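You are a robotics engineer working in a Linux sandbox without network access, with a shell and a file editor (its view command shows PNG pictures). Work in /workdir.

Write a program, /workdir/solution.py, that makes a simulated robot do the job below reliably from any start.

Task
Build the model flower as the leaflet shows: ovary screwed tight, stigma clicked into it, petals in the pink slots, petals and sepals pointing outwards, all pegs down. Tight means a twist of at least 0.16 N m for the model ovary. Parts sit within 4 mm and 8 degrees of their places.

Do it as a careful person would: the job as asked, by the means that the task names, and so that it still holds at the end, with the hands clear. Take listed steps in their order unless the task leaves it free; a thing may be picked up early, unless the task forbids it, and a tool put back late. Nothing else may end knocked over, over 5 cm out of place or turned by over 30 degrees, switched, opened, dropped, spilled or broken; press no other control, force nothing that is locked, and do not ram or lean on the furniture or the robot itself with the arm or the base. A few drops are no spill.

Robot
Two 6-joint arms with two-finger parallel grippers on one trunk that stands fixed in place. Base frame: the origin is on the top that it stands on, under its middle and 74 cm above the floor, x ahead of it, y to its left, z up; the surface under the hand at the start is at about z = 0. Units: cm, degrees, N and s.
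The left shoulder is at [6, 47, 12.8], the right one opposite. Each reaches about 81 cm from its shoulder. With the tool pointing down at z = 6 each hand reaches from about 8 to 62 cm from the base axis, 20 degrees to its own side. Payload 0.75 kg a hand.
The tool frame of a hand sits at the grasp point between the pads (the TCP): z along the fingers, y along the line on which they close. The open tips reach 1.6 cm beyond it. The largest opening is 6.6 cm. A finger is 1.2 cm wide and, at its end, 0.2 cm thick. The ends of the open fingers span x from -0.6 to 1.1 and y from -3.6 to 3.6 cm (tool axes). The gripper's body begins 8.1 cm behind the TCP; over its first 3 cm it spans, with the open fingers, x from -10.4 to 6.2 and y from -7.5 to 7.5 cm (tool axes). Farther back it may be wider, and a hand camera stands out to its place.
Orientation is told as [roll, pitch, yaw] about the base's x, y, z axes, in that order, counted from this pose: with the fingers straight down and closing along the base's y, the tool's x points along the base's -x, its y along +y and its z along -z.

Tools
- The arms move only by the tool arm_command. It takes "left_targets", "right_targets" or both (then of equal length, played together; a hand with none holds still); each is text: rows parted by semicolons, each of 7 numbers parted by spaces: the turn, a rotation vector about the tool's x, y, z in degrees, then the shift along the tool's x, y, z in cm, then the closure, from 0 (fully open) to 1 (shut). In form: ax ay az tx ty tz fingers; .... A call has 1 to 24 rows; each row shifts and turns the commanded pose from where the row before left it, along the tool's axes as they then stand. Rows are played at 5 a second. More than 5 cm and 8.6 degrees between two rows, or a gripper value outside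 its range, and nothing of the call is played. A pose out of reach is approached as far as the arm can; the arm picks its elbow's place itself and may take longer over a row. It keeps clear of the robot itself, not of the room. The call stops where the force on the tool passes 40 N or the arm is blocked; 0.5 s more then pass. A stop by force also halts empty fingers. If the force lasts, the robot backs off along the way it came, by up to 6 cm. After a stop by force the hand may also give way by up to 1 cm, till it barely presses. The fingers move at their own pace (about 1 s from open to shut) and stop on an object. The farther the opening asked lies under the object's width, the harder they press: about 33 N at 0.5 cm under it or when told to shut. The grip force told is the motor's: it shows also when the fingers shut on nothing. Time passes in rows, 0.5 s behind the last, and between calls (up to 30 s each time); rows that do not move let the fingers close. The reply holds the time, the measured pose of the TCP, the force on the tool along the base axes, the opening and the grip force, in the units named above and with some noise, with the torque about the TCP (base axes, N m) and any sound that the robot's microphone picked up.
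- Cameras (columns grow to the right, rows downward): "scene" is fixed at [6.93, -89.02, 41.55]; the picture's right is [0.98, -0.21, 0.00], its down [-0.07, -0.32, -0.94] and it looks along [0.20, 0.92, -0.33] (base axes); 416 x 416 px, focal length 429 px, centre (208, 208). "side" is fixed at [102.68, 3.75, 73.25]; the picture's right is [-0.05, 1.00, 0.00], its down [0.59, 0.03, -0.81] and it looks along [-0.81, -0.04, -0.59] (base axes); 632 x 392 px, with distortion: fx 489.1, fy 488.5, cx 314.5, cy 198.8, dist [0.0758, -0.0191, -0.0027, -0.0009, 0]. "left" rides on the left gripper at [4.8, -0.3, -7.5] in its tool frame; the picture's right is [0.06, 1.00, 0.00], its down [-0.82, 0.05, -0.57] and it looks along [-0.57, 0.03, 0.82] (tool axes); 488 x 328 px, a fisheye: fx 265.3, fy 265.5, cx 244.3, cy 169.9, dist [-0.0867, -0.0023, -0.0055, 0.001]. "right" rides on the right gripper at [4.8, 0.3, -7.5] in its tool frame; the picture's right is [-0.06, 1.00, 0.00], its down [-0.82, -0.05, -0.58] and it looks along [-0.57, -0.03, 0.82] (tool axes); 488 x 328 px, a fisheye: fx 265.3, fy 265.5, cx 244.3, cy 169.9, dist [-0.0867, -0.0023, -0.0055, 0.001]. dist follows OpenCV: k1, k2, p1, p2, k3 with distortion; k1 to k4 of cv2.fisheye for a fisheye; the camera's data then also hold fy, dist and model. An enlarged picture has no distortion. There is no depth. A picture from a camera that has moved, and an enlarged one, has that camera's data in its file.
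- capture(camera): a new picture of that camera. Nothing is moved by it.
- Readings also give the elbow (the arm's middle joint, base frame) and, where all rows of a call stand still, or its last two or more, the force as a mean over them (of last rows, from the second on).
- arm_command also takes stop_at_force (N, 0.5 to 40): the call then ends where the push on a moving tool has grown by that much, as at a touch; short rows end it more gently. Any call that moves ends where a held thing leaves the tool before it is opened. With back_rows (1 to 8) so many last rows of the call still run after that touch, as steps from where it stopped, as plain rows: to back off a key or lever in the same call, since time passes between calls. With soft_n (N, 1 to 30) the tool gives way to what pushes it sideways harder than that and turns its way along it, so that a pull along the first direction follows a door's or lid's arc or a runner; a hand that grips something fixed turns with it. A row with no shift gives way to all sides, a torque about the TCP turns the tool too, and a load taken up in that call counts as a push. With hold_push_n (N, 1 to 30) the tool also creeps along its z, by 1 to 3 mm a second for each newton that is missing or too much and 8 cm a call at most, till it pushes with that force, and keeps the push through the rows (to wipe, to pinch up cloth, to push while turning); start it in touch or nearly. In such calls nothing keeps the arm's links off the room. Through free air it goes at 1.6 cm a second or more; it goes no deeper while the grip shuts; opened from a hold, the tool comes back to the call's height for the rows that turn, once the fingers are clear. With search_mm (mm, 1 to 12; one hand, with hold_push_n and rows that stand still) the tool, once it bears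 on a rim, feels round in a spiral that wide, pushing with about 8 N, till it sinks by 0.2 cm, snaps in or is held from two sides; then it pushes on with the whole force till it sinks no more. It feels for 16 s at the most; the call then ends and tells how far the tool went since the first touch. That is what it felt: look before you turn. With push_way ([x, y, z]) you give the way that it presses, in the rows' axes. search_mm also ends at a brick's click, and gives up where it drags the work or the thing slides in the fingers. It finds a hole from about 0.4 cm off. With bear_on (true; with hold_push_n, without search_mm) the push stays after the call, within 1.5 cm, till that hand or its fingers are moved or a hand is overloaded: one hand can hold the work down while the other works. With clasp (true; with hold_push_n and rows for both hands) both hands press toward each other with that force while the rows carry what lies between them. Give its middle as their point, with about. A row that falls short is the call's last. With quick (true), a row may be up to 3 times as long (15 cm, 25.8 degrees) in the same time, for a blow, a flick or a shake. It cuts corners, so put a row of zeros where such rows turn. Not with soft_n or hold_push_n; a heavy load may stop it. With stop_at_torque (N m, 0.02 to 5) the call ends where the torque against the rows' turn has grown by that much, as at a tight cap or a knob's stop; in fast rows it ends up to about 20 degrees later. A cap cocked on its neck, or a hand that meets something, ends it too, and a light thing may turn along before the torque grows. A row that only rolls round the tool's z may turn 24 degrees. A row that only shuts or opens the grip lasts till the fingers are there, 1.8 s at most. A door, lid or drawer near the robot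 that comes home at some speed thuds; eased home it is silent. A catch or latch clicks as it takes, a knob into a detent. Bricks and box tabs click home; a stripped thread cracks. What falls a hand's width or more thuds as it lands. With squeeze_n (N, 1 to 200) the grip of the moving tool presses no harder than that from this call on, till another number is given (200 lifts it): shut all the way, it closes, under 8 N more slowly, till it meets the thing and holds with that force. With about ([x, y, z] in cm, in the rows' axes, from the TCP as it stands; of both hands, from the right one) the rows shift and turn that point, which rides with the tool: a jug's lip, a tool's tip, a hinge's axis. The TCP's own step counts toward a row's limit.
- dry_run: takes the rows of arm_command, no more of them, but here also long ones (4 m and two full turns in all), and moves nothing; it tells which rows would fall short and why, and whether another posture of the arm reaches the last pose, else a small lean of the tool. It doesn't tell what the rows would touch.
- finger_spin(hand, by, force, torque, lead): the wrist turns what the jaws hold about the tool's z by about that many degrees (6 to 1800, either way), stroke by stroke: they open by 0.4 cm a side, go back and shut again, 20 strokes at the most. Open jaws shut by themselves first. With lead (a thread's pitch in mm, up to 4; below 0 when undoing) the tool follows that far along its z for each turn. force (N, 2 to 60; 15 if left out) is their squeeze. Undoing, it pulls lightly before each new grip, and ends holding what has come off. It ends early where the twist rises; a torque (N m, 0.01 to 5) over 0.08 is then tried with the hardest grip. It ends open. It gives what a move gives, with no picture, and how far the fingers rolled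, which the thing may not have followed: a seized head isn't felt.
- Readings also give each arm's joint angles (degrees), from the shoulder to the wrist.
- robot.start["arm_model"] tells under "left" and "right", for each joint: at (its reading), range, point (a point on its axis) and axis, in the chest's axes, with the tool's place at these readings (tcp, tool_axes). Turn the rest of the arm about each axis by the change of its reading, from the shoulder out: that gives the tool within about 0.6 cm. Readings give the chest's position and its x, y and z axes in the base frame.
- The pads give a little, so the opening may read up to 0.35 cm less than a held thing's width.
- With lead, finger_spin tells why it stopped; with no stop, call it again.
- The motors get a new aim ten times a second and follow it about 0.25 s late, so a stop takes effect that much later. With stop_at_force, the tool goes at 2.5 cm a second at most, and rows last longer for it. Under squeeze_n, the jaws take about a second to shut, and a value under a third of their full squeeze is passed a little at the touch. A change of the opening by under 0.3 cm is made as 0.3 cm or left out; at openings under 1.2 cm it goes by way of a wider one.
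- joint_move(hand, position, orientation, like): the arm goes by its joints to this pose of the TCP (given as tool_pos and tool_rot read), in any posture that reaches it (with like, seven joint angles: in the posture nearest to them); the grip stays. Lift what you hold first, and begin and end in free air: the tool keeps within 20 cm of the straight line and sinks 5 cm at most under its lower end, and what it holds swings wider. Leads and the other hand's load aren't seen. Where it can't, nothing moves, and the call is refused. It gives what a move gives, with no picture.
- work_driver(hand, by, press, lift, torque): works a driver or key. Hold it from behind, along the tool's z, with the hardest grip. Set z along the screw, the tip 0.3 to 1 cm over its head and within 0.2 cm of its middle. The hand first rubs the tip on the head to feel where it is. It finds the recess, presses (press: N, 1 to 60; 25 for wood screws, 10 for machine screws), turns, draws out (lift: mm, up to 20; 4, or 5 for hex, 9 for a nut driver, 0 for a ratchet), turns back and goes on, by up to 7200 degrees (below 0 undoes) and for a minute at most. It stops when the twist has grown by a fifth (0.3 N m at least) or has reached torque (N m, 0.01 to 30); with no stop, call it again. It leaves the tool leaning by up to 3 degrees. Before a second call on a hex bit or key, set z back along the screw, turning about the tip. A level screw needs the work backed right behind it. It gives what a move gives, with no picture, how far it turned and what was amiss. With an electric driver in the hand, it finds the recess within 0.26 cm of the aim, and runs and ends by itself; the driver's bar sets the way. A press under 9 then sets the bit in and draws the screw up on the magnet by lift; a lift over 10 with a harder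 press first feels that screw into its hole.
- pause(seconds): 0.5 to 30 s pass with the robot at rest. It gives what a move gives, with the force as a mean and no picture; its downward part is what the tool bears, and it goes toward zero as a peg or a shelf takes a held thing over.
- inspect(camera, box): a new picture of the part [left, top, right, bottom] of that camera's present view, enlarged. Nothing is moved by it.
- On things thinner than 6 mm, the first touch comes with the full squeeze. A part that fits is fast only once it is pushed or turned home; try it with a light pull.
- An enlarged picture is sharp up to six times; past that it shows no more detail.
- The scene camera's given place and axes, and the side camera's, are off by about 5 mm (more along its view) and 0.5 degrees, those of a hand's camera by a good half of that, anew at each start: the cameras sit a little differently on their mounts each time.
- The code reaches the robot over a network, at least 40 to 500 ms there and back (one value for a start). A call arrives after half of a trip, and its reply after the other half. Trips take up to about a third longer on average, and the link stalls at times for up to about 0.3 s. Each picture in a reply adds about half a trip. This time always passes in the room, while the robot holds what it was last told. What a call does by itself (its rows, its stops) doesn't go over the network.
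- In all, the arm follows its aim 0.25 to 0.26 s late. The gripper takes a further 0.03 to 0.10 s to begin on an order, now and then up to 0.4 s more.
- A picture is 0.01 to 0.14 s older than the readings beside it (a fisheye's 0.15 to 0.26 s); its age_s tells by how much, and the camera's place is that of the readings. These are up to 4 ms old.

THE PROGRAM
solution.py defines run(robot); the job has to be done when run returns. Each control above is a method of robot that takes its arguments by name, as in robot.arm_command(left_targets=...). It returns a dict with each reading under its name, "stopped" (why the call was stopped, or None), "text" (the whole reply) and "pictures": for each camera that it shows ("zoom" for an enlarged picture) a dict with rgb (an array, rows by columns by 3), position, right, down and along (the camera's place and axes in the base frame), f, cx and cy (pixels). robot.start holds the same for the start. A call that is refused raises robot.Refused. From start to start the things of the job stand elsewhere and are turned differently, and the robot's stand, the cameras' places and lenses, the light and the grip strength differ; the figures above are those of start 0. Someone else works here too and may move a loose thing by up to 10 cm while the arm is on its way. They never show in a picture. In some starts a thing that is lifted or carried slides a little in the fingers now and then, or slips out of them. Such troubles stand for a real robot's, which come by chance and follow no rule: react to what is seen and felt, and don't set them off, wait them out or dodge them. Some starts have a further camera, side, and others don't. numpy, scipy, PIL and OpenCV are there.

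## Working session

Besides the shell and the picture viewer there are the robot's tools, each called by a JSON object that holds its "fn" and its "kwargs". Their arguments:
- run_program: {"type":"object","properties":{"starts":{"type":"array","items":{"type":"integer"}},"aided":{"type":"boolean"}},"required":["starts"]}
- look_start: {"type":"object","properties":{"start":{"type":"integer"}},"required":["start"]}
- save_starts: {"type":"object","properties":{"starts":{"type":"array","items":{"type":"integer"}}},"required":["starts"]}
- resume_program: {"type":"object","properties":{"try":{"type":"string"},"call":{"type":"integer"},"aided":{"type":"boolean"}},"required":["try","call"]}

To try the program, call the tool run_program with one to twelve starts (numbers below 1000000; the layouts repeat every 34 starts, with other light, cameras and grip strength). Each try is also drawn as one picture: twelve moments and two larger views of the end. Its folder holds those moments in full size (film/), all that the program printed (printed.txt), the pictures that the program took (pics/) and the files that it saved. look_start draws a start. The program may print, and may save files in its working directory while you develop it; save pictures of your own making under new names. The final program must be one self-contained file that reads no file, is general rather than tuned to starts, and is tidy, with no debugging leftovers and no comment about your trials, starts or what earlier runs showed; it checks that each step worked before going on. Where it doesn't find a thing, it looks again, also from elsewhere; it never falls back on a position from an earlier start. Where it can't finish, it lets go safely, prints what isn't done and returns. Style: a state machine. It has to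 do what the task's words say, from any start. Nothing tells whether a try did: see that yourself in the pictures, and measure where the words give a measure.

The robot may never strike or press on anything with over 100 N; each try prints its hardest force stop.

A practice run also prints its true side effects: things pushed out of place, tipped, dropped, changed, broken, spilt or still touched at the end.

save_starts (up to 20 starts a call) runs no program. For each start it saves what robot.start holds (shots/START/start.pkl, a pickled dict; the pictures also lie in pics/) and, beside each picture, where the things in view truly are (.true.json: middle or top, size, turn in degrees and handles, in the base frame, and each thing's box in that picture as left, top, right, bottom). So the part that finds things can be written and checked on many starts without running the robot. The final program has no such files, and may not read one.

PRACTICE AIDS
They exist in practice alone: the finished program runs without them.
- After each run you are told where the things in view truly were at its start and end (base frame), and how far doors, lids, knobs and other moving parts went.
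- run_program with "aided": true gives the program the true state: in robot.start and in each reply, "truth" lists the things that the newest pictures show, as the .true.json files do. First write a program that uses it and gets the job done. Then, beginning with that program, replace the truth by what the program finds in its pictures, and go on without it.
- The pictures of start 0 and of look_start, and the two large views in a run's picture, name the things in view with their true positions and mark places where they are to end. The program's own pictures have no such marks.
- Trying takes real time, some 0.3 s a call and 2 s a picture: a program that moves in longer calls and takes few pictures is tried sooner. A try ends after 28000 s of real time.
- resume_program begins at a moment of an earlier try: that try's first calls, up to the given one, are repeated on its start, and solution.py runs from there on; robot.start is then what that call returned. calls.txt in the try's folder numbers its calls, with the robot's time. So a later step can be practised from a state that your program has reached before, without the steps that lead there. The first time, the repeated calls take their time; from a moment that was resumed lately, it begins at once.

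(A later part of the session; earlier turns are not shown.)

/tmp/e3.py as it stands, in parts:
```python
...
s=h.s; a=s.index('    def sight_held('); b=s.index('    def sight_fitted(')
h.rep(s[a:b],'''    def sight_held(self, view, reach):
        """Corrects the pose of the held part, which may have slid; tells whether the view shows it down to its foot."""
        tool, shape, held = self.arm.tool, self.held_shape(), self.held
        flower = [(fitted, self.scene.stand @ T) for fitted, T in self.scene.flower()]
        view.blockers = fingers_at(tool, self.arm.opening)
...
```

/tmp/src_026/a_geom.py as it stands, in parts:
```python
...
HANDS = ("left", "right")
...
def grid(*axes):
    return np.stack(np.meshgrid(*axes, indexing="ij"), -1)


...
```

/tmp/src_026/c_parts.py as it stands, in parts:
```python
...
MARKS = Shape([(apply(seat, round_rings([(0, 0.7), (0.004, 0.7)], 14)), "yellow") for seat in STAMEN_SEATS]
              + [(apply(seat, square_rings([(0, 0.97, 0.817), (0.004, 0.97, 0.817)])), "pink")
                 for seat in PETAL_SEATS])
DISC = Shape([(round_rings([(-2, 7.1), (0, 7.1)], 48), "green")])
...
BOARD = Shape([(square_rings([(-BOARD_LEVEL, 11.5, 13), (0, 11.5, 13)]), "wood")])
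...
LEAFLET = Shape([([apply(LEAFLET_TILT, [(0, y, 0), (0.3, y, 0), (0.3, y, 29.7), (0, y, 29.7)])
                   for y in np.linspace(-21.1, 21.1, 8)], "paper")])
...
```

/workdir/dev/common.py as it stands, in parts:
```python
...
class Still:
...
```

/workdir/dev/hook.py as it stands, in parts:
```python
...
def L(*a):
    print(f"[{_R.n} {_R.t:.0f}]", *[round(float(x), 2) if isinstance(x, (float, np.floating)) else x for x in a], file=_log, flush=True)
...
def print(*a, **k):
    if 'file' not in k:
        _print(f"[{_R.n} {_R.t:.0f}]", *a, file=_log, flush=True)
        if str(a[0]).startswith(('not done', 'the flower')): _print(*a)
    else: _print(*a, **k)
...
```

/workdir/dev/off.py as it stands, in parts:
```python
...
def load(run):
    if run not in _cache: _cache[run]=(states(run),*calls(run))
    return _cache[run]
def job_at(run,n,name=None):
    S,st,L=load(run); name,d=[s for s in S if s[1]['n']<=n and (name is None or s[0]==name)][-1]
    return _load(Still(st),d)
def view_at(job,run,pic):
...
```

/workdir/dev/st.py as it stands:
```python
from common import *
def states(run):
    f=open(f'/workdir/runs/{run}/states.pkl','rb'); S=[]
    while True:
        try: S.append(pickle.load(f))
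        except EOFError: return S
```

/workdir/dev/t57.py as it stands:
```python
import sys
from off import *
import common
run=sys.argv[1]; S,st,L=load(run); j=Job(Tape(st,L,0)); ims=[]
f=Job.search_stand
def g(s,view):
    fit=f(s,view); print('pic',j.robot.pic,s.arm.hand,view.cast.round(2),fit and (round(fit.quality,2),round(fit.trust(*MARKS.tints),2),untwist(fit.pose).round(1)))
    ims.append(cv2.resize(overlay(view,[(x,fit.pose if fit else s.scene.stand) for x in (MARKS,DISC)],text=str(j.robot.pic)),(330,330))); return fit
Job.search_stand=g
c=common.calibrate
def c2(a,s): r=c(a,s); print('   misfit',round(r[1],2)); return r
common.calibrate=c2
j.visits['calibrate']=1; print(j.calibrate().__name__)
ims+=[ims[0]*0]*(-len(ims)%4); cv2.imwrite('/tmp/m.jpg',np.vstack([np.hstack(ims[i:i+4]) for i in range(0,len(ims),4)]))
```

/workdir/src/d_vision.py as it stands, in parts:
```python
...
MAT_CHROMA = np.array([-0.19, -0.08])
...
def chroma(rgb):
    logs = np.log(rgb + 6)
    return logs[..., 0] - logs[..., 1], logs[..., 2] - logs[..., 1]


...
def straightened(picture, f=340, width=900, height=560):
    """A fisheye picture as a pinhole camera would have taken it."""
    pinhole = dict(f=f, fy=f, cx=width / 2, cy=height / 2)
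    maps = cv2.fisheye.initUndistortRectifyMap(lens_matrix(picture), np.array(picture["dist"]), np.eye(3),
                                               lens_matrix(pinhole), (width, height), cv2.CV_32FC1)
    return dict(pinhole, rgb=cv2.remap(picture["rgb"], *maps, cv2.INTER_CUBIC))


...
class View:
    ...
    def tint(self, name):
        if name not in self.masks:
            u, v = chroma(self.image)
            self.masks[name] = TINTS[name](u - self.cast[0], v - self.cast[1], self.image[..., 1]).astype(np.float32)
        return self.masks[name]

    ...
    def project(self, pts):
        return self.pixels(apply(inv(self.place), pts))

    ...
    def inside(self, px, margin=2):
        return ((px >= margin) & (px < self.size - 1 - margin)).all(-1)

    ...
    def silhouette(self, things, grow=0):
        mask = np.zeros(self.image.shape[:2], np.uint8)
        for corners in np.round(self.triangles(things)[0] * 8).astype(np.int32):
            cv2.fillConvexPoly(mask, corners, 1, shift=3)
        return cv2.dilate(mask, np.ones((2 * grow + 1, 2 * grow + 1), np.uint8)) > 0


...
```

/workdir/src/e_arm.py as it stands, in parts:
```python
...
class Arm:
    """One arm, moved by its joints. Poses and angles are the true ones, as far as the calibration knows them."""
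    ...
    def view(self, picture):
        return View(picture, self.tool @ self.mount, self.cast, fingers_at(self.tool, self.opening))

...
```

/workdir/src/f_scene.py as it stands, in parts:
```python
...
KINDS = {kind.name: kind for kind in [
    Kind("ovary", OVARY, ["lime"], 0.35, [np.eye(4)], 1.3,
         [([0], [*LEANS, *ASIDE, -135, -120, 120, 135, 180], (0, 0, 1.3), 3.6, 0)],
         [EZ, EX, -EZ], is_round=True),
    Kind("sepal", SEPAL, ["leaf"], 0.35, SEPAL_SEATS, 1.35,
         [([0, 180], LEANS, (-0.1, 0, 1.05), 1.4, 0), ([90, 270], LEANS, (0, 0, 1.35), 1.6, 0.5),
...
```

View /tmp/m.png

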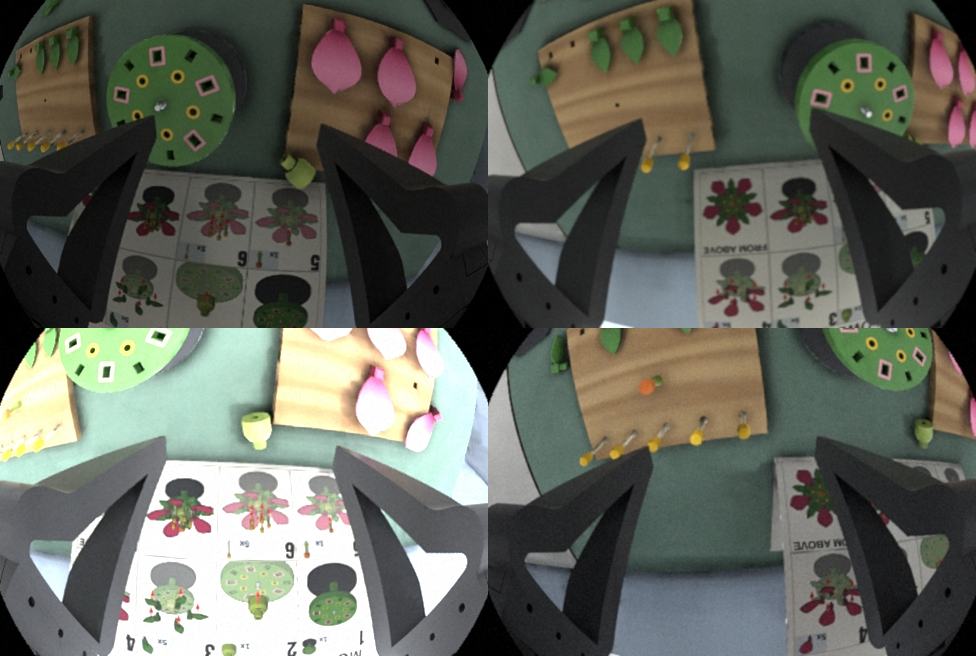

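```bash
cd /workdir; cat src/e_arm.py
```

```text
# ---------------------------------------------------------------- the arms

MOUNTS = {"left": twist([4.755, -0.285, -7.52, -28.08, -26.445, 83.65]),
          "right": twist([4.755, 0.285, -7.52, -26.865, -28.53, 90.22])}
WAIST, SHOULDER = np.eye(6, dtype=int)[:2]
STRAIGHT = 14  # the elbow's reading below which rows can't be relied on to bend it again


class Stopped(Exception):
    """A move ended before its last row."""


class Arm:
    """One arm, moved by its joints. Poses and angles are the true ones, as far as the calibration knows them."""

    JITTER = np.array([0.09, 0.2, 0.28, 0.13, 0.25, 0.12])  # degrees by which a joint's small move may miss
    STIFFNESS = np.array([3.3, 3.3, 3.6, 1.2, 1.2, 1.0])  # N m a degree

    def __init__(self, robot, hand):
        self.robot, self.hand = robot, hand
        self.side = 1 if hand == "left" else -1
        self.chain = Chain(hand, robot.start)
        self.lens, self.mount, self.cast = robot.start["pictures"][hand], MOUNTS[hand], np.zeros(2)
        self.offsets = np.zeros(6)
        self.lags = {way: np.zeros(6) for way in (-1, 0, 1)}
        self.closure, self.sure, self.heard = 0.0, False, ""
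        self.note(robot.start)
        self.aim = self.read
        self.cast = self.view(straightened(self.lens)).mat_cast()

    # What the arm reads

    def note(self, reply):
        turned = Rotation.from_euler("xyz", reply[self.hand + "_tool_rot"], degrees=True).as_matrix()
        self.read = self.chain.inverse(pose(turned @ FINGERS_DOWN, reply[self.hand + "_tool_pos"]))
        angles = np.delete(reply[self.hand + "_joint angles"], 2)
        if self.read is None or np.abs(self.read - angles).max() > 2:
            self.read = angles
        self.opening, self.reply = reply[self.hand + "_gripper_width"], reply
        self.heard += str(reply.get("heard") or "")

    @property
    def joints(self):
        return self.read + self.offsets

    @property
    def tool(self):
        return self.chain.forward(self.joints)

    @property
    def torque(self):
        """The twist about the tool's z that the wrist puts out, its own friction included."""
        return -float(self.tool[:3, 2] @ self.reply[self.hand + "_torque"])

    def solve(self, T):
        """Joint angles for this pose of the tool, or None where they would be near a limit or a dead point."""
        q = self.chain.inverse(T)
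        if q is None:
            return None
        read, (low, high) = q - self.offsets, self.chain.limits.T
        easy = self.bend(q) > 26 and q[2] < 165 and abs(q[3]) < 115 and min(q[4], read[4]) > 14
        return q if easy and (read > low + 3).all() and (read < high - 3).all() else None

    def lifted(self, q, rise):
        """Joint angles that take the hand up from q by so many cm, by turning the shoulder alone."""
        span = np.linalg.norm((self.chain.forward(q)[:3, 3] - self.chain.shoulder)[:2])
        return q - math.degrees(rise / span) * SHOULDER

    def bend(self, q):
        """The elbow's angle at these joint angles: the true one or the one that is read, whichever is less."""
        return 0 if q is None else q[2] - max(0, self.offsets[2])

    def backed(self, distance):
        """Joint angles that draw the hand back along its fingers; near full stretch the shoulder lifts it instead."""
        q = self.chain.inverse(self.tool @ shift(-distance * EZ))
        return q if self.bend(q) > 24 else self.lifted(self.joints, distance)

    # Pictures

    def view(self, picture):
        return View(picture, self.tool @ self.mount, self.cast, fingers_at(self.tool, self.opening))

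    def look(self):
        return self.view(straightened(self.robot.capture(camera=self.hand)["pictures"][self.hand]))

    def zoom(self, points, pad=1.0):
        """An enlarged view that holds these points and a pad of some centimetres round them."""
        local = apply(inv(self.tool @ self.mount), points)
        local[:, 2] = np.maximum(local[:, 2], 1.0)
        px = cv2.fisheye.projectPoints(local[:, None], np.zeros(3), np.zeros(3), lens_matrix(self.lens),
                                       np.array(self.lens["dist"]))[0][:, 0]
        pad = pad * self.lens["f"] / np.linalg.norm(local, axis=1).min()
        rows, columns = self.lens["rgb"].shape[:2]
        frame_low, frame_high = np.array([(columns - rows) / 2 - 20, 0]), np.array([(columns + rows) / 2 + 20, rows])
        low = np.clip(px.min(0) - pad, frame_low, frame_high - 80)
        high = np.clip(px.max(0) + pad, low + 80, frame_high)
        box = [int(v) for v in (*low, *high)]
        return self.view(self.robot.inspect(camera=self.hand, box=box)["pictures"]["zoom"])

    # Moves

    def aim_for(self, q, ways):
        """The aim at which joints that move in these ways (-1, 0, 1) come to rest at q, against weight and friction."""
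        elbow, wrist, _ = self.chain.links(q)
        sag = 0.02 * sum(np.linalg.norm((p - self.chain.shoulder)[:2]) for p in (elbow, wrist))
        friction = np.array([0.28, 0.3 + 0.35 * sag, 0.45, 0.15, 0.15, 0.25])
        learnt = np.array([self.lags[way][k] for k, way in enumerate(ways)])
        return q - self.offsets - np.array([0, sag, 0.5, 0, 0, 0]) + ways * friction - learnt

    def learn(self, q, ways):
        for k, (way, miss) in enumerate(zip(ways, np.clip(self.joints - q, -0.8, 0.8))):
            if way:
                self.lags[way][k] += 0.35 * miss
                self.lags[-way][k] += 0.1 * miss
        self.lags = {way: np.clip(lag, -1.2, 1.2) for way, lag in self.lags.items()}
        self.lags[0] = (self.lags[1] + self.lags[-1]) / 2

    def play(self, aims, **options):
        """Sends joint aims as rows; an aim that is too far for one row takes several."""
        longest, fine = np.array([4.4, 7.6]) * (3 if options.get("quick") else 1), [self.aim]
        for aim in aims:
            count = int((gap(self.chain.forward(fine[-1]), self.chain.forward(aim)) / longest).max()) + 1
            fine += [*np.linspace(fine[-1], aim, count + 1)[1:]]
        for k in range(0, len(fine) - 1, 24):
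            poses = [self.chain.forward(q) for q in fine[k:k + 25]]
            moves = [untwist(inv(a) @ b) for a, b in zip(poses, poses[1:])]
            rows = ";".join(" ".join(f"{v:.5f}" for v in (*move[3:], *move[:3], self.closure)) for move in moves)
            self.note(self.robot.arm_command(**{self.hand + "_targets": rows}, **options))
            self.aim = fine[k + len(moves)]
            if self.reply["stopped"] or "out of reach" in self.reply["text"] or self.read[2] < STRAIGHT:
                self.lose_aim()
                raise Stopped(self.reply["stopped"] or "out of reach")

    def lose_aim(self):
        self.aim, self.sure = self.aim_for(self.joints, np.zeros(6, int)), False

    def regain_aim(self):
        """Makes the commanded pose known again, and bends a stretched elbow; the hand must be in free air."""
        if not self.sure:
            self.lose_aim()
            if self.aim[2] < 22:
                self.aim = self.lifted(self.aim + (34 - self.aim[2]) * np.array([0, -0.5, 1, 0, -0.5, 0]), 4)
            T = self.chain.forward(self.aim)
            angles = Rotation.from_matrix(T[:3, :3] @ FINGERS_DOWN).as_euler("xyz", degrees=True)
            self.note(self.robot.joint_move(hand=self.hand, position=T[:3, 3].tolist(), orientation=angles.tolist(),
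                                            like=np.insert(self.aim, 2, 0).tolist()))
            self.sure = True

    def follow(self, path, pace=9.0, free=True, settle=2, **options):
        """Goes through these joint angles at up to pace cm a row, starting and ending gently."""
        corners = [self.joints, *path]
        fine = np.vstack([np.linspace(a, b, 12, endpoint=False) for a, b in zip(corners, corners[1:])] + [path[-1]])
        poses = [self.chain.forward(q) for q in fine]
        moves = np.array([gap(a, b) for a, b in zip(poses, poses[1:])]) / [1, 2]
        effort = np.cumsum([0, *np.maximum(moves.max(1), np.abs(np.diff(fine, axis=0)).max(1) / 2.2) / pace + 1e-6])
        for count in itertools.count(1):
            steps = np.minimum(1, np.minimum(np.arange(count) + 1, count - np.arange(count) - 0.4) / 2.2)
            if steps.sum() >= effort[-1]:
                break
        marks = np.cumsum(steps) * effort[-1] / steps.sum()
        ways, last, aims = np.zeros(6, int), self.joints, []
        for q in np.column_stack([np.interp(marks, effort, column) for column in fine.T]):
            moved = np.abs(q - last) > 0.12
            ways, last = np.where(moved, np.sign(q - last), ways).astype(int), np.where(moved, q, last)
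            aims.append(self.aim_for(q, ways))
        self.play(aims + aims[-1:] * settle, quick=pace > 3.5, **options)
        if free:
            self.learn(path[-1], ways)

    def line(self, T, pace=3.0, free=True):
        """Moves the tool straight to this pose."""
        path = [self.chain.inverse(blend(self.tool, T, t)) for t in np.linspace(0, 1, 5)[1:]]
        if any(q is None for q in path):
            raise Stopped("out of reach")
        self.follow(path, pace, free)

    def trim(self, T, point, bounds, tries=6):
        """Nudges the fewest joints until a point of the tool is where it would be at T.

        bounds holds the errors that may remain: sideways and upward in cm, and in degrees.
        """
        weights = 1 / np.repeat(bounds, (2, 1, 3))
        for attempt in range(tries + 1):
            q = self.joints
            error = self.miss(q, T, point) * weights
            if max(np.linalg.norm(error[:2]), abs(error[2]), np.linalg.norm(error[3:])) < 1:
                return True
            if attempt == tries:
                return False
            J = np.column_stack([error - self.miss(q + 0.01 * e, T, point) * weights for e in np.eye(6)]) / 0.01
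            options = []
            for chosen in list(itertools.product((0, 1), repeat=6))[1:]:
                A = J * chosen
                change = np.linalg.lstsq(A, error, rcond=1e-6)[0] * chosen
                options.append((((error - A @ change) ** 2).sum() + ((A * self.JITTER) ** 2).sum(), change))
            change = min(options, key=lambda option: option[0])[1]
            change *= min(1, 5 / np.abs(change).max())
            ways = np.sign(change).astype(int)
            aim = self.aim_for(q + change, ways)
            count = int(np.abs(change).max() / 2) + 1
            self.play([self.aim + (aim - self.aim) * (k + 1) / count for k in range(count)])
            self.learn(q + change, ways)

    def lower(self, distance, pace=0.5):
        """Moves the hand down by so many cm, or up, by turning the shoulder alone."""
        aim = self.aim.copy()
        aim[1] = self.aim_for(self.lifted(self.joints, -distance), SHOULDER * (1 if distance > 0 else -1))[1]
        self.play([*np.linspace(self.aim, aim, int(abs(aim[1] - self.aim[1]) / pace) + 2)[1:], aim])

    def push(self, newtons):
        """Bears down by that much more, by shifting each joint's aim as far as the joint would give way."""
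        rises = [self.chain.forward(self.joints + 0.01 * e)[2, 3] - self.tool[2, 3] for e in np.eye(6)]
        self.play([self.aim - newtons * np.array(rises) / 100 / math.radians(0.01) / self.STIFFNESS] * 2)

    def relax(self):
        """Stops bearing on whatever the hand touches."""
        self.play([*np.linspace(self.aim, self.aim_for(self.joints, np.zeros(6, int)), 4)[1:]], quick=True)

    def miss(self, q, T, point):
        here = self.chain.forward(q)
        return np.concatenate([apply(T, point) - apply(here, point), rotvec(T[:3, :3] @ here[:3, :3].T)])

    def set_opening(self, opening):
        """The fingers go to this opening with the next move."""
        self.closure = float(np.clip(1 - opening / 6.6, 0, 1))

    def grip(self, opening, **options):
        self.set_opening(opening)
        self.play([self.aim], **options)


def calibrate(arms, sightings):
    """Sets the arms' joint offsets and camera mounts from sightings of the disc.

    A sighting holds an arm, its readings, and the disc's pose in its camera's axes.
    Gives the disc's pose and the misfit of the sightings, which is about 1 if they agree.
    """
    spreads = np.array([1.2, 0.5, 0.5, 3.5, 3.5, 3.5, 0.25, 0.25, 0.25, 0.3, 0.3, 0.3])
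    arm, read, seen = sightings[0]
    first = arm.chain.forward(read + arm.offsets) @ arm.mount @ seen

    def disc(x):
        return pose(rot_z(azimuth(first[:3, 0]) + x[2]), [first[0, 3] + x[0], first[1, 3] + x[1], DISC_LEVEL])

    def residuals(x):
        errors = dict(zip(arms, x[3:].reshape(-1, 12)))
        found = [error / spreads for error in errors.values()]
        for arm, read, seen in sightings:
            T = arm.chain.forward(read + errors[arm][:6]) @ MOUNTS[arm.hand] @ twist(errors[arm][6:]) @ seen
            found.append(untwist(inv(disc(x)) @ nearest_spoke(T, disc(x))) / np.repeat((0.05, 0.2), 3))
        return np.concatenate(found)

    result = least_squares(residuals, np.zeros(3 + 12 * len(arms)))
    for arm, error in zip(arms, result.x[3:].reshape(-1, 12)):
        arm.offsets, arm.mount = error[:6], MOUNTS[arm.hand] @ twist(error[6:])
    return disc(result.x), math.sqrt(2 * result.cost / (6 * len(sightings)))


def nearest_spoke(T, like):
    """The disc looks the same every fifth of a turn; this is the one of its poses that is nearest to another."""
    return min((T @ spoke for spoke in SPOKES), key=lambda option: gap(option, like)[1])
```

```bash
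cd /workdir; cat src/c_parts.py; cat dev/hook.py; cat dev/e7.py; cd dev; python3 t57.py 030_start128 2>&1 | tail -30
```

```text
# ---------------------------------------------------------------- the things of the job

BLOCK = square_rings([(0, 0.8, 0.7), (1.8, 0.8, 0.7), (2.0, 0.6, 0.5)])
PEG = square_rings([(-1.35, 0.38, 0.23), (-1.18, 0.5, 0.35), (0.1, 0.5, 0.35)])
SEPAL_BLADE = blade_rings([
    (0.6, 0.35, 0.63, 0.06), (1.2, 0.36, 1.06, 0.19), (1.9, 0.39, 1.38, 0.32), (2.6, 0.44, 1.54, 0.40),
    (3.3, 0.49, 1.51, 0.38), (4.0, 0.55, 1.30, 0.28), (4.7, 0.62, 0.93, 0.14), (5.3, 0.68, 0.53, 0.04),
    (5.86, 0.74, 0.13, 0)], 0.3)
PETAL_BLADE = blade_rings([
    (0.6, 1.05, 0.61, 0), (1.5, 1.23, 1.42, 0.07), (2.5, 1.53, 2.09, 0.19), (3.5, 1.91, 2.64, 0.32),
    (4.5, 2.35, 3.02, 0.41), (5.4, 2.75, 3.14, 0.43), (6.3, 3.12, 2.90, 0.36), (7.0, 3.35, 2.32, 0.23),
    (7.6, 3.5, 1.39, 0.09), (8.0, 3.56, 0.72, 0.01), (8.48, 3.59, 0.04, 0)], 0.3)
SEPAL = Shape([(BLOCK, "leaf"), (PEG, "leaf"), (SEPAL_BLADE, "leaf")])
PETAL = Shape([(BLOCK, "pink"), (PEG, "pink"), (PETAL_BLADE, "pink")])
OVARY = Shape([(round_rings([(0, 1.8), (2.1, 1.8), (2.89, 1.31), (2.9, 0.86), (4.3, 0.86)]), "lime")])
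STIGMA = Shape([
    (round_rings([(-1.15, 0.17), (-1.03, 0.255), (0, 0.255), (0, 0.75), (0.05, 0.75), (0.88, 0.43), (3.5, 0.43)], 14),
     "lime"),
    (round_rings([(3.48, 0.54), (3.76, 0.91), (4.69, 0.91), (4.97, 0.66)], 14), "orange")])
STAMEN = Shape([
    (round_rings([(-1.35, 0.15), (-1.2, 0.25), (0, 0.25), (0, 0.51), (0.39, 0.51), (0.96, 0.3), (5.42, 0.3)], 14),
     "cream"),
    (round_rings([(5.4, 0.43), (5.61, 0.65), (7.13, 0.65), (7.38, 0.42)], 14), "yellow")])

DISC_LEVEL = 11.2
BOARD_LEVEL = 1.8
SPOKES = [turn([0, 0, 72 * k]) for k in range(5)]
STAMEN_SEATS = [spoke @ shift([3.35, 0, 0]) for spoke in SPOKES]
SEPAL_SEATS = [spoke @ shift([5.7, 0, 0]) for spoke in SPOKES]
PETAL_SEATS = [spoke @ turn([0, 0, 36]) @ shift([5.075, 0, 0]) for spoke in SPOKES]
MARKS = Shape([(apply(seat, round_rings([(0, 0.7), (0.004, 0.7)], 14)), "yellow") for seat in STAMEN_SEATS]
              + [(apply(seat, square_rings([(0, 0.97, 0.817), (0.004, 0.97, 0.817)])), "pink")
                 for seat in PETAL_SEATS])
DISC = Shape([(round_rings([(-2, 7.1), (0, 7.1)], 48), "green")])
FOOT = Shape([(round_rings([(-DISC_LEVEL, 7.5), (-9, 7.5), (-9, 1.2), (-2, 1.2)], 24), "green")])
BOARD = Shape([(square_rings([(-BOARD_LEVEL, 11.5, 13), (0, 11.5, 13)]), "wood")])
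LEAFLET_TILT = turn([0, 31, 0])
LEAFLET = Shape([([apply(LEAFLET_TILT, [(0, y, 0), (0.3, y, 0), (0.3, y, 29.7), (0, y, 29.7)])
                   for y in np.linspace(-21.1, 21.1, 8)], "paper")])

# Cross sections of a finger in the tool's axes: z, least x, most x, inner y and outer y, from half the opening.
FINGER = np.array([(-8.1, -2.5, 2.9, 0.8, 2.6), (-7.0, -2.5, 2.9, 0.8, 2.6), (-5.6, -2.66, 2.9, 0.79, 2.6),
                   (-4.2, -2.36, 1.97, 0.61, 2.64), (-1.5, -1.33, 1.42, 0.31, 1.51), (1.6, -0.15, 0.85, 0, 0.13)])
FINGERS = {side: Shape([([[(x1, side * yi, z), (x0, side * yi, z), (x0, side * yo, z), (x1, side * yo, z)]
                          for z, x0, x1, yi, yo in FINGER[1:]], "dark")]) for side in (1, -1)}
TIP = np.array([0.35, 0, 1.6])
# Boxes round the rail, the camera, the housing and the wrist: least x, most x, half y, least z, most z.
HAND_BOXES = np.array([(-2.8, 2.9, 7.5, -11.2, -8.1), (2.5, 6.4, 1.5, -11, -7.0), (-11.5, -2.5, 3.7, -15.5, -8.1),
                       (-3.8, 3.8, 4.0, -25, -11)])


def fingers_at(tool, opening):
    return [(shape, tool @ shift([0, side * opening / 2, 0])) for side, shape in FINGERS.items()]


# ---- development hook (not part of the final program)
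import glob, pickle as _pickle, time as _time, base64 as _b64, traceback as _tb
np.set_printoptions(precision=2, suppress=True, linewidth=170)
_log = open('log.txt', 'w')
def L(*a):
    print(f"[{_R.n} {_R.t:.0f}]", *[round(float(x), 2) if isinstance(x, (float, np.floating)) else x for x in a], file=_log, flush=True)
class Rec:
    def __init__(s, robot):
        global _R; _R = s
        s._r = robot; s.start = robot.start; s.Refused = robot.Refused; s.truth = robot.start.get('truth')
        s._f = open('calls.pkl', 'wb'); _pickle.dump(robot.start, s._f); s.t = 0; s.n = 0; s.npic = 0
    def __getattr__(s, name):
        def call(**kw):
            s.n += 1
            try: o = getattr(s._r, name)(**kw)
            except s.Refused as e:
                _pickle.dump((name, kw, str(e)), s._f); s._f.flush(); raise
            _pickle.dump((name, kw, o), s._f); s._f.flush(); s.t = o.get('t', s.t); s.truth = o.get('truth', s.truth)
            s.npic += name in ('capture', 'inspect')
            txt = o.get('text', '')
            for line in txt.splitlines():
                if 'sound' in line.lower() or 'heard' in line.lower(): L('SOUND', line)
            if o.get('stopped'): L('STOPPED', o['stopped'])
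            return o
        return call
def _overlay(v, things, others=(), text=''):
    im = np.clip(v.image, 0, 255).astype(np.uint8)[..., ::-1].copy(); hid = v.triangles([*others, *v.blockers])
    for S, T in things:
        o = Outline(v, S, T, hid, 240, True)
        if len(o.spots) < 3: continue
        d, c = find_edges(v, o.spots, o.normals, o.tints, 2, o.outer)
        for s, cc, ou in zip(o.spots, c, o.outer):
            cv2.circle(im, tuple(np.round(s * 4).astype(int).tolist()), 3, ((255, 255, 255) if cc > .08 else (0, 0, 255)) if ou else (255, 200, 0), -1, cv2.LINE_AA, 2)
    cv2.putText(im, text, (4, 16), 0, .5, (0, 255, 255)); return im
_last = {}
_Fit_init = Fit.__init__
def _fit_init(s, shapes, guess, views, reach, doubt=(1, 1, 1, 20, 20, 20), others=(), riders=(), *a, **k):
    _Fit_init(s, shapes, guess, views, reach, doubt, others, riders, *a, **k); _last['fits'] = _last.get('fits', [])[-40:] + [(s, guess, others, list(views[0].blockers) if views else [])]
Fit.__init__ = _fit_init
def _sight(name):
    f = getattr(Job, name)
    def g(s, *a, **k):
        _last['fits'] = []; o = f(s, *a, **k)
        if _last['fits']:
            fit, guess, others, blockers = max(_last['fits'], key=lambda x: x[0].trust(*(MARKS.tints if name == 'sight_stand' else x[0].shapes[0].tints[:1]))); v = fit.views[0]
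            L('   ', name, *([a[0].kind.name, o] if name == 'sight_fitted' else [] if name == 'sight_part' else [o]), 'pic', _R.npic, f'q {fit.quality:.2f} t {fit.trust(*(MARKS.tints if name == "sight_stand" else fit.shapes[0].tints[:1])):.2f} seen {fit.seen:.2f} n{len(_last["fits"])}', untwist(inv(_last['fits'][0][1] @ fit.pivot) @ fit.pose @ fit.pivot))
            keep = v.blockers; v.blockers = blockers
            cv2.imwrite(f'o{_R.npic:03d}_{name[6:]}{len(glob.glob("o%03d_%s*" % (_R.npic, name[6:]))) or ""}.jpg', _overlay(v, [(S, fit.pose) for S in fit.shapes], [*others, *((S, fit.pose @ T) for S, T in fit.riders)], f'{_R.npic} {name} {fit.quality:.2f}')); v.blockers = keep
        return o
    setattr(Job, name, g)
for _n in dir(Job):
    if _n.startswith('sight_'): _sight(_n)
_trim = Arm.trim
def _trim2(s, T, point, bounds, *a, **k):
    n = _R.n; e = s.miss(s.joints, T, point); o = _trim(s, T, point, bounds, *a, **k)
    L('    trim', _R.n - n, o, e, '->', s.miss(s.joints, T, point)); return o
Arm.trim = _trim2
def _gname(g): return f"{azimuth(g.tool[:3,1])-90:.0f}/{angle_between(g.tool[:3,2],-EZ):.0f}"
def _dump(job):
    K = lambda p: (p.kind.name, p.pose, [(f.arm.hand, p.kind.grasps.index(f.grasp)) for f in p.failures], p.moves)
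    d = dict(arms={a.hand: {k: v for k, v in a.__dict__.items() if k not in ('robot', 'reply', 'lens')} for a in job.arms}, lens={a.hand: {k: (v if k != 'rgb' else v.shape) for k, v in a.lens.items()} for a in job.arms},
             scene=(job.scene.stand, job.scene.leaflet, job.scene.boards, [K(p) for p in job.scene.loose], [K(p) for p in job.scene.fitted]),
             job={k: v for k, v in job.__dict__.items() if k not in ('robot', 'arms', 'scene', 'arm', 'parked', 'plan', 'visits', 'abandoned')}, arm=job.arm.hand, parked=[a.hand for a in job.parked], n=_R.n)
    for a in d['arms'].values(): a['chain'] = dict(a['chain'].__dict__)
    p = job.plan
    d['plan'] = p and (K(p.part), p.pick.arm.hand, p.part.kind.grasps.index(p.pick.grasp), p.pick.tool, None if p.seat is None else [s is p.seat for s in p.part.kind.seats].index(True), p.spot, p.place)
    return d
def _load(robot, d):
    job = Job.__new__(Job); job.robot = robot; job.arms = []; job.__dict__.update(tight=True, clicked=False, inspected=False, drags=[.09])
    for h in HANDS:
        a = Arm.__new__(Arm); a.heard = ''; a.reply = robot.start; a.__dict__.update(d['arms'][h]); c = Chain.__new__(Chain); c.__dict__.update(a.chain); a.chain = c
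        a.robot = robot; a.lens = dict(d['lens'][h]); a.lens['rgb'] = np.zeros(a.lens['rgb'], np.uint8); job.arms.append(a)
    def P(t): p = Part(KINDS[t[0]], t[1]); p.moves = t[3]; p.failures = [Move(0, A[h], p.kind.grasps[g]) for h, g in (t[2] or [])] if not isinstance(t[2], int) else []; return p
    A = {a.hand: a for a in job.arms}; sc = job.scene = Scene(job.arms); sc.stand, sc.leaflet, sc.boards = d['scene'][:3]; sc.loose = [P(t) for t in d['scene'][3]]; sc.fitted = [P(t) for t in d['scene'][4]]
    job.__dict__.update(d['job']); job.arm = A[d['arm']]; job.parked = {A[h] for h in d['parked']}; job.visits = collections.Counter(); job.abandoned = set(); job.plan = None
    if d['plan']:
        t, h, g, tool, seat, spot = d['plan'][:6]; part = next((p for p in sc.loose + sc.fitted if p.kind.name == t[0] and np.allclose(p.pose, t[1])), None) or P(t)
        job.plan = Plan(0, part, Move(0, A[h], part.kind.grasps[g], tool), None if seat is None else part.kind.seats[seat], spot); job.plan.place = d['plan'][6] if len(d['plan']) > 6 else tool @ (np.eye(4) if job.held is None else job.held)
    return job
def STOP(job, state): return False
def drive(job, state):
    sf = open('states.pkl', 'wb')
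    while state is not None and not STOP(job, state):
        name = state.__name__; _pickle.dump((name, _dump(job)), sf); sf.flush(); t0 = _time.process_time()
        L(name.upper(), *([job.plan.part.kind.name, job.plan.part.centre.round(1), job.plan.part.pose[2, :3].round(1), job.plan.pick.arm.hand, _gname(job.plan.pick.grasp), job.plan.cost, 'RELAY' if job.plan.seat is None else ''] if name == 'fetch' else []))
        state = job.step(state)
        if name in ('inspect', 'finish'): L('  fitted', collections.Counter(p.kind.name for p in job.scene.fitted), 'loose', [(p.kind.name, p.centre.round(1)) for p in job.scene.loose])
        if _time.process_time() - t0 > 4: L('  cpu', _time.process_time() - t0)
        if name == 'calibrate': L('  cal', job.scene.stand is not None and untwist(job.scene.stand), *[a.offsets for a in job.arms])
        if name == 'survey': L('  missing', {k.name: job.scene.missing(k) for k in KINDS.values() if job.scene.missing(k)}, 'boards', len(job.scene.boards), 'leaflet', job.scene.leaflet is not None)
        if name == 'fetch': L('    opening', job.arm.opening)
    _pickle.dump((state and state.__name__, _dump(job)), sf); sf.flush(); L('END')
    return state
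_print = print
def print(*a, **k):
    if 'file' not in k:
        _print(f"[{_R.n} {_R.t:.0f}]", *a, file=_log, flush=True)
        if str(a[0]).startswith(('not done', 'the flower')): _print(*a)
    else: _print(*a, **k)
RESUME = None
def run(robot):
    robot = Rec(robot)
    try:
        if RESUME is None: job = Job(robot); state = job.calibrate
        else:
            name, d = _pickle.loads(_b64.b64decode(RESUME)); job = _load(robot, d); state = getattr(job, name)
        AFTER(job, drive(job, state))
    except Exception:
        L(_tb.format_exc()); raise
    finally: _print('t', _R.t, 'calls', _R.n, 'pics', _R.npic)
def AFTER(job, state): pass
def STOP(job,state): return _R.t>1500
pic 1 right [-0. -0.] (np.float64(0.93), np.float64(0.91), array([24.8,  1.8, 10.7, -0.9,  0.1, 29.1]))
pic 2 right [-0. -0.] (np.float64(0.95), np.float64(0.89), array([25. ,  2.1, 10.8, -0.9,  0.4, 29.2]))
   misfit 0.26
pic 3 right [-0. -0.] (np.float64(0.94), np.float64(0.89), array([25.3,  2.2, 11.2, -1.6, -0.1, 29.2]))
   misfit 0.5
pic 4 right [-0. -0.] (np.float64(0.96), np.float64(0.92), array([25.5,  2.5, 11.6,  0.3, -1.2, 25.1]))
   misfit 0.78
pic 5 right [-0. -0.] (np.float64(0.97), np.float64(0.96), array([25.4,  2.2, 11.2, -0.2, -0.1, 23.9]))
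   misfit 0.84
pic 6 right [-0. -0.] (np.float64(0.95), np.float64(0.88), array([25.4,  2.1, 11.2, -0.5, -0.3, 23.8]))
   misfit 0.9
pic 7 right [-0. -0.] (np.float64(0.96), np.float64(0.94), array([25.4,  2.1, 11.1,  0.9, -0. , 24.3]))
   misfit 1.03
pic 8 left [0.   0.01] None
pic 9 left [0.   0.01] None
pic 10 left [0.   0.01] None
pic 11 left [0.   0.01] None
pic 12 left [0.   0.01] None
pic 13 left [0.   0.01] None
calibrate
```

View /tmp/m.jpg

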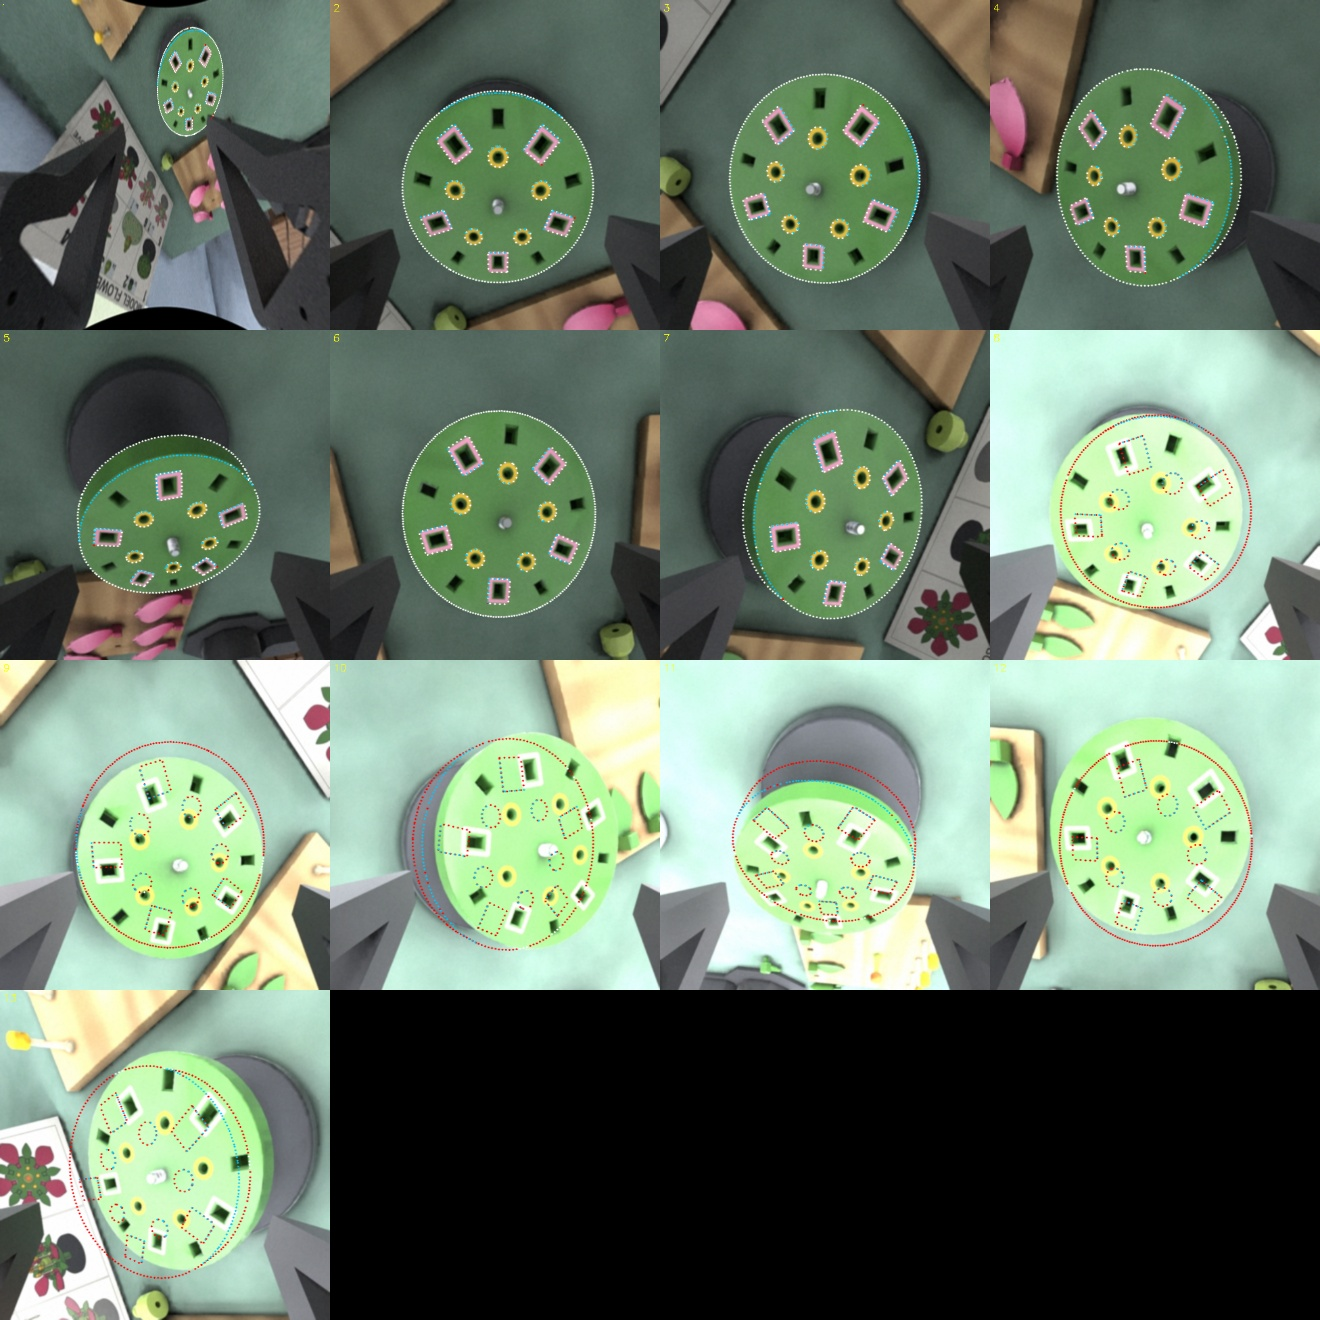

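```bash
cd /workdir/dev; cat > t59.py <<'E'
from off import *
run='030_start128'; S,st,L=load(run)
pics=[(kw['camera'],list(o['pictures'].values())[0]['rgb']) for n,kw,o in L if n in('capture','inspect')]
for k in (1,7,8,9,10,11):
    h,im=pics[k]; print(k+1,h,im.shape,[np.bincount(im[...,c].ravel(),minlength=256)[236:].tolist() for c in (1,)])
def at(k,x,y):
    im=pics[k-1][1]; H,W=im.shape[:2]; r,c=int(y/330*H),int(x/330*W); return im[r-1:r+2,c-1:c+2].reshape(-1,3).mean(0).round()
print('disc R',at(2,130,190),'L',at(9,150,220),at(8,130,200),at(10,200,150),at(12,130,200))
print('mat R',at(2,250,80),'L',at(9,150,40),at(8,200,40),at(11,250,40),at(12,200,30))
print('board R',at(2,30,30),'L',at(9,300,260),at(8,60,270),at(11,190,300),at(12,20,200))
print('foot R',at(5,150,90),'L',at(11,150,80))
im=st['pictures']['left']['rgb']; print(im[70,375],im[45,378],im[60,380],im[40,320],im[100,257],im[150,200])
E
python3 t59.py; grep -n "dark\|paper\|cream" ../src/*.py | cut -c1-150
```

```text
2 right (488, 488, 3) [[0, 1, 0, 0, 0, 0, 0, 0, 0, 0, 0, 0, 0, 0, 0, 0, 0, 0, 0, 0]]
8 left (488, 488, 3) [[2031, 2176, 2171, 2202, 2021, 1981, 1902, 1891, 1924, 1927, 1993, 2073, 2215, 2556, 3173, 4946, 8533, 13667, 18327, 63909]]
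9 left (488, 488, 3) [[914, 949, 976, 1071, 1112, 1256, 1200, 1147, 1096, 938, 1051, 970, 1026, 1115, 1547, 2702, 5240, 8923, 12543, 46138]]
10 left (488, 488, 3) [[1455, 1497, 1550, 1598, 1579, 1658, 1602, 1719, 1771, 1782, 1845, 1936, 1910, 2052, 2530, 3954, 6794, 10939, 15171, 51333]]
11 left (488, 488, 3) [[1411, 1620, 1853, 1986, 2198, 2350, 2465, 2710, 2802, 2937, 3027, 3071, 3265, 3167, 3748, 5494, 8839, 14189, 19092, 67058]]
12 left (488, 488, 3) [[2552, 2799, 3005, 3140, 3192, 3243, 3233, 3229, 3274, 3306, 3116, 2989, 2765, 2845, 3357, 4650, 7467, 11468, 15029, 51483]]
disc R [101. 110.  51.] L [172. 254. 154.] [201. 254. 177.] [190. 254. 167.] [193. 255. 170.]
mat R [ 83. 103.  94.] L [178. 215. 201.] [199. 242. 224.] [202. 242. 225.] [201. 244. 226.]
board R [129. 105.  75.] L [67. 75. 70.] [147. 126.  95.] [254. 255. 228.] [254. 250. 187.]
foot R [29. 30. 32.] L [130. 135. 143.]
[255 255 255] [255 206 255] [255 194 254] [255 255 223] [253 254 212] [255 255 254]
../src/c_parts.py:24:     "cream"),
../src/c_parts.py:41:                   for y in np.linspace(-21.1, 21.1, 8)], "paper")])
../src/c_parts.py:47:                          for z, x0, x1, yi, yo in FINGER[1:]], "dark")]) for side in (1, -1)}
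../src/d_vision.py:17:    "cream": lambda u, v, light: step(u + 0.08, 0.03) * step(0.14 - u, 0.03) * step(v + 0.28, 0.05),
../src/d_vision.py:20:    "paper": lambda u, v, light: step(u + 0.11, 0.02) * step(0.1 - u, 0.03) * step(v + 0.14, 0.03)
../src/d_vision.py:22:    "dark": lambda u, v, light: step(u + 0.14, 0.03) * step(0.16 - u, 0.04) * step(v + 0.16, 0.04)
../src/d_vision.py:363:    """Pose of the middle of the leaflet's foot, where mat and paper meet; None if it is not seen."""
../src/d_vision.py:366:    paper = 0
../src/d_vision.py:369:        paper = paper + sample((2 * view.tint("paper") - 1) * free, view.project(ground))
../src/d_vision.py:374:        beyond, before = (sample(np.clip(paper, -1, 1), ((places[:, None] + row - corner) / cell)[..., 1::-1])
../src/f_scene.py:85:    Kind("stamen", STAMEN, ["yellow", "cream"], 0.3, STAMEN_SEATS, 1.35,
../src/f_scene.py:116:                              for z, x0, x1, yi, yo in FINGER], "dark")])
../src/f_scene.py:120:            parts.append((Shape([(box_rings(x0, x1, -y, y, z0, z1), "dark")]).cloud(body), 0, 0.25 * body))
```

```bash
cd /workdir/dev; cat > t60.py <<'E'
from off import *
import collections
C=collections.defaultdict(list); M=[]
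for k in (107,109,114,116,120,121,122,123,124):
    run=f'030_start{k}'; S,st,L=load(run)
    first=next(s for s in S if s[0]=='choose'); n=first[1]['n']; j=job_at(run,n,'choose')
    mat={}
    for h in HANDS:
        a=Arm(Still(st),h); v=a.view(straightened(a.lens))
        px=v.project(grid(np.arange(4,46,.7),np.arange(-52,52,.7),[0]).reshape(-1,3)); c,r=px[v.inside(px)].astype(int).T
        col=v.image[r,c][~v.silhouette(v.blockers,10)[r,c]]; col=col[col.sum(1)>30]; ch=np.column_stack(chroma(col))-MAT_CHROMA-a.cast
        mat[h]=np.median(col[np.linalg.norm(ch,axis=1)<.08],axis=0); M.append(mat[h])
    npic=sum(c[0] in('capture','inspect') for c in L[:n])
    for p in range(2,npic+1):
        v=view_at(j,run,p); im=v.image/mat[j.arm.hand]*[79,97,89]; free=~v.silhouette(v.blockers,8)
        def add(name,mask):
            x=im[mask&free]; C[name].append(x[np.random.default_rng(0).permutation(len(x))[:400]])
        sil=lambda things: cv2.erode(v.silhouette(things).astype(np.uint8),np.ones((5,5),np.uint8))>0
        for kind in KINDS.values():
            m=sil([(kind.shape,q.pose) for q in j.scene.loose if q.kind is kind])
            for t in set(kind.shape.tints): add(kind.name+' '+t,m&(v.tint(t)>.7))
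        m=sil([(DISC,j.scene.stand)]); add('disc',m&(v.tint('green')>.7))
        if p<14:
            m=v.silhouette([(MARKS,j.scene.stand)]); add('frame',m&(v.tint('pink')>.9)); add('ring',m&(v.tint('yellow')>.9))
        add('board',sil([(BOARD,T) for T in j.scene.boards])&(v.tint('wood')>.7))
        add('paper',sil([(LEAFLET,j.scene.leaflet)])&(v.tint('paper')>.7))
        u,w=chroma(im); add('mat',(np.hypot(u+.19,w+.08)<.06))
print(np.median(M,axis=0))
for k,x in C.items():
    x=np.vstack(x); u,w=chroma(x); g=x.mean(1); top=x[g>np.percentile(g,50)]; ut,wt=chroma(top)
    print(f'{k:16s}',len(x),np.median(x,axis=0).round(),'bright',np.median(top,axis=0).round(),'u',np.percentile(ut,[5,50,95]).round(2),'v',np.percentile(wt,[5,50,95]).round(2),'level',(np.percentile(g,[2,10,90,98])/np.median(g)).round(2))
E
python3 t60.py
```

```text
[74.934 93.252 81.126]
ovary lime       35199 [118. 134.  72.] bright [139. 157.  87.] u [-0.14 -0.12 -0.09] v [-0.64 -0.56 -0.45] level [0.35 0.58 1.32 1.47]
sepal leaf       41048 [ 71. 106.  62.] bright [ 82. 121.  72.] u [-0.43 -0.37 -0.29] v [-0.59 -0.49 -0.38] level [0.37 0.57 1.29 1.44]
petal pink       39972 [191. 109. 143.] bright [211. 128. 163.] u [0.41 0.47 0.61] v [0.19 0.23 0.29] level [0.27 0.5  1.24 1.42]
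stigma lime      5388 [ 96. 104.  53.] bright [115. 124.  69.] u [-0.13 -0.1  -0.02] v [-0.67 -0.56 -0.46] level [0.61 0.71 1.55 1.83]
stigma orange    7119 [183. 101.  55.] bright [202. 113.  63.] u [0.5  0.57 0.61] v [-0.61 -0.57 -0.48] level [0.57 0.7  1.26 1.34]
stamen cream     23091 [130. 123. 103.] bright [150. 142. 121.] u [0.01 0.05 0.1 ] v [-0.21 -0.15 -0.11] level [0.   0.71 1.3  1.48]
stamen yellow    21737 [176. 141.  43.] bright [202. 164.  53.] u [0.16 0.2  0.23] v [-1.23 -1.09 -0.77] level [0.63 0.73 1.3  1.44]
disc             67387 [ 79. 117.  70.] bright [ 88. 130.  80.] u [-0.42 -0.36 -0.31] v [-0.56 -0.45 -0.38] level [0.2  0.63 1.24 1.41]
frame            43200 [195. 137. 161.] bright [211. 149. 175.] u [0.25 0.35 0.41] v [0.08 0.17 0.22] level [0.78 0.86 1.18 1.29]
ring             43200 [184. 158.  59.] bright [200. 171.  64.] u [0.09 0.16 0.19] v [-1.08 -0.93 -0.8 ] level [0.69 0.84 1.18 1.3 ]
board            78808 [128. 104.  77.] bright [146. 120.  89.] u [0.16 0.19 0.23] v [-0.31 -0.28 -0.25] level [0.37 0.59 1.28 1.45]
paper            59794 [119. 119. 116.] bright [133. 133. 130.] u [-0.02 -0.    0.02] v [-0.04 -0.03 -0.01] level [0.58 0.78 1.23 1.37]
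mat              79200 [77. 95. 87.] bright [ 89. 110. 101.] u [-0.21 -0.19 -0.17] v [-0.09 -0.08 -0.06] level [0.57 0.77 1.31 1.48]
```

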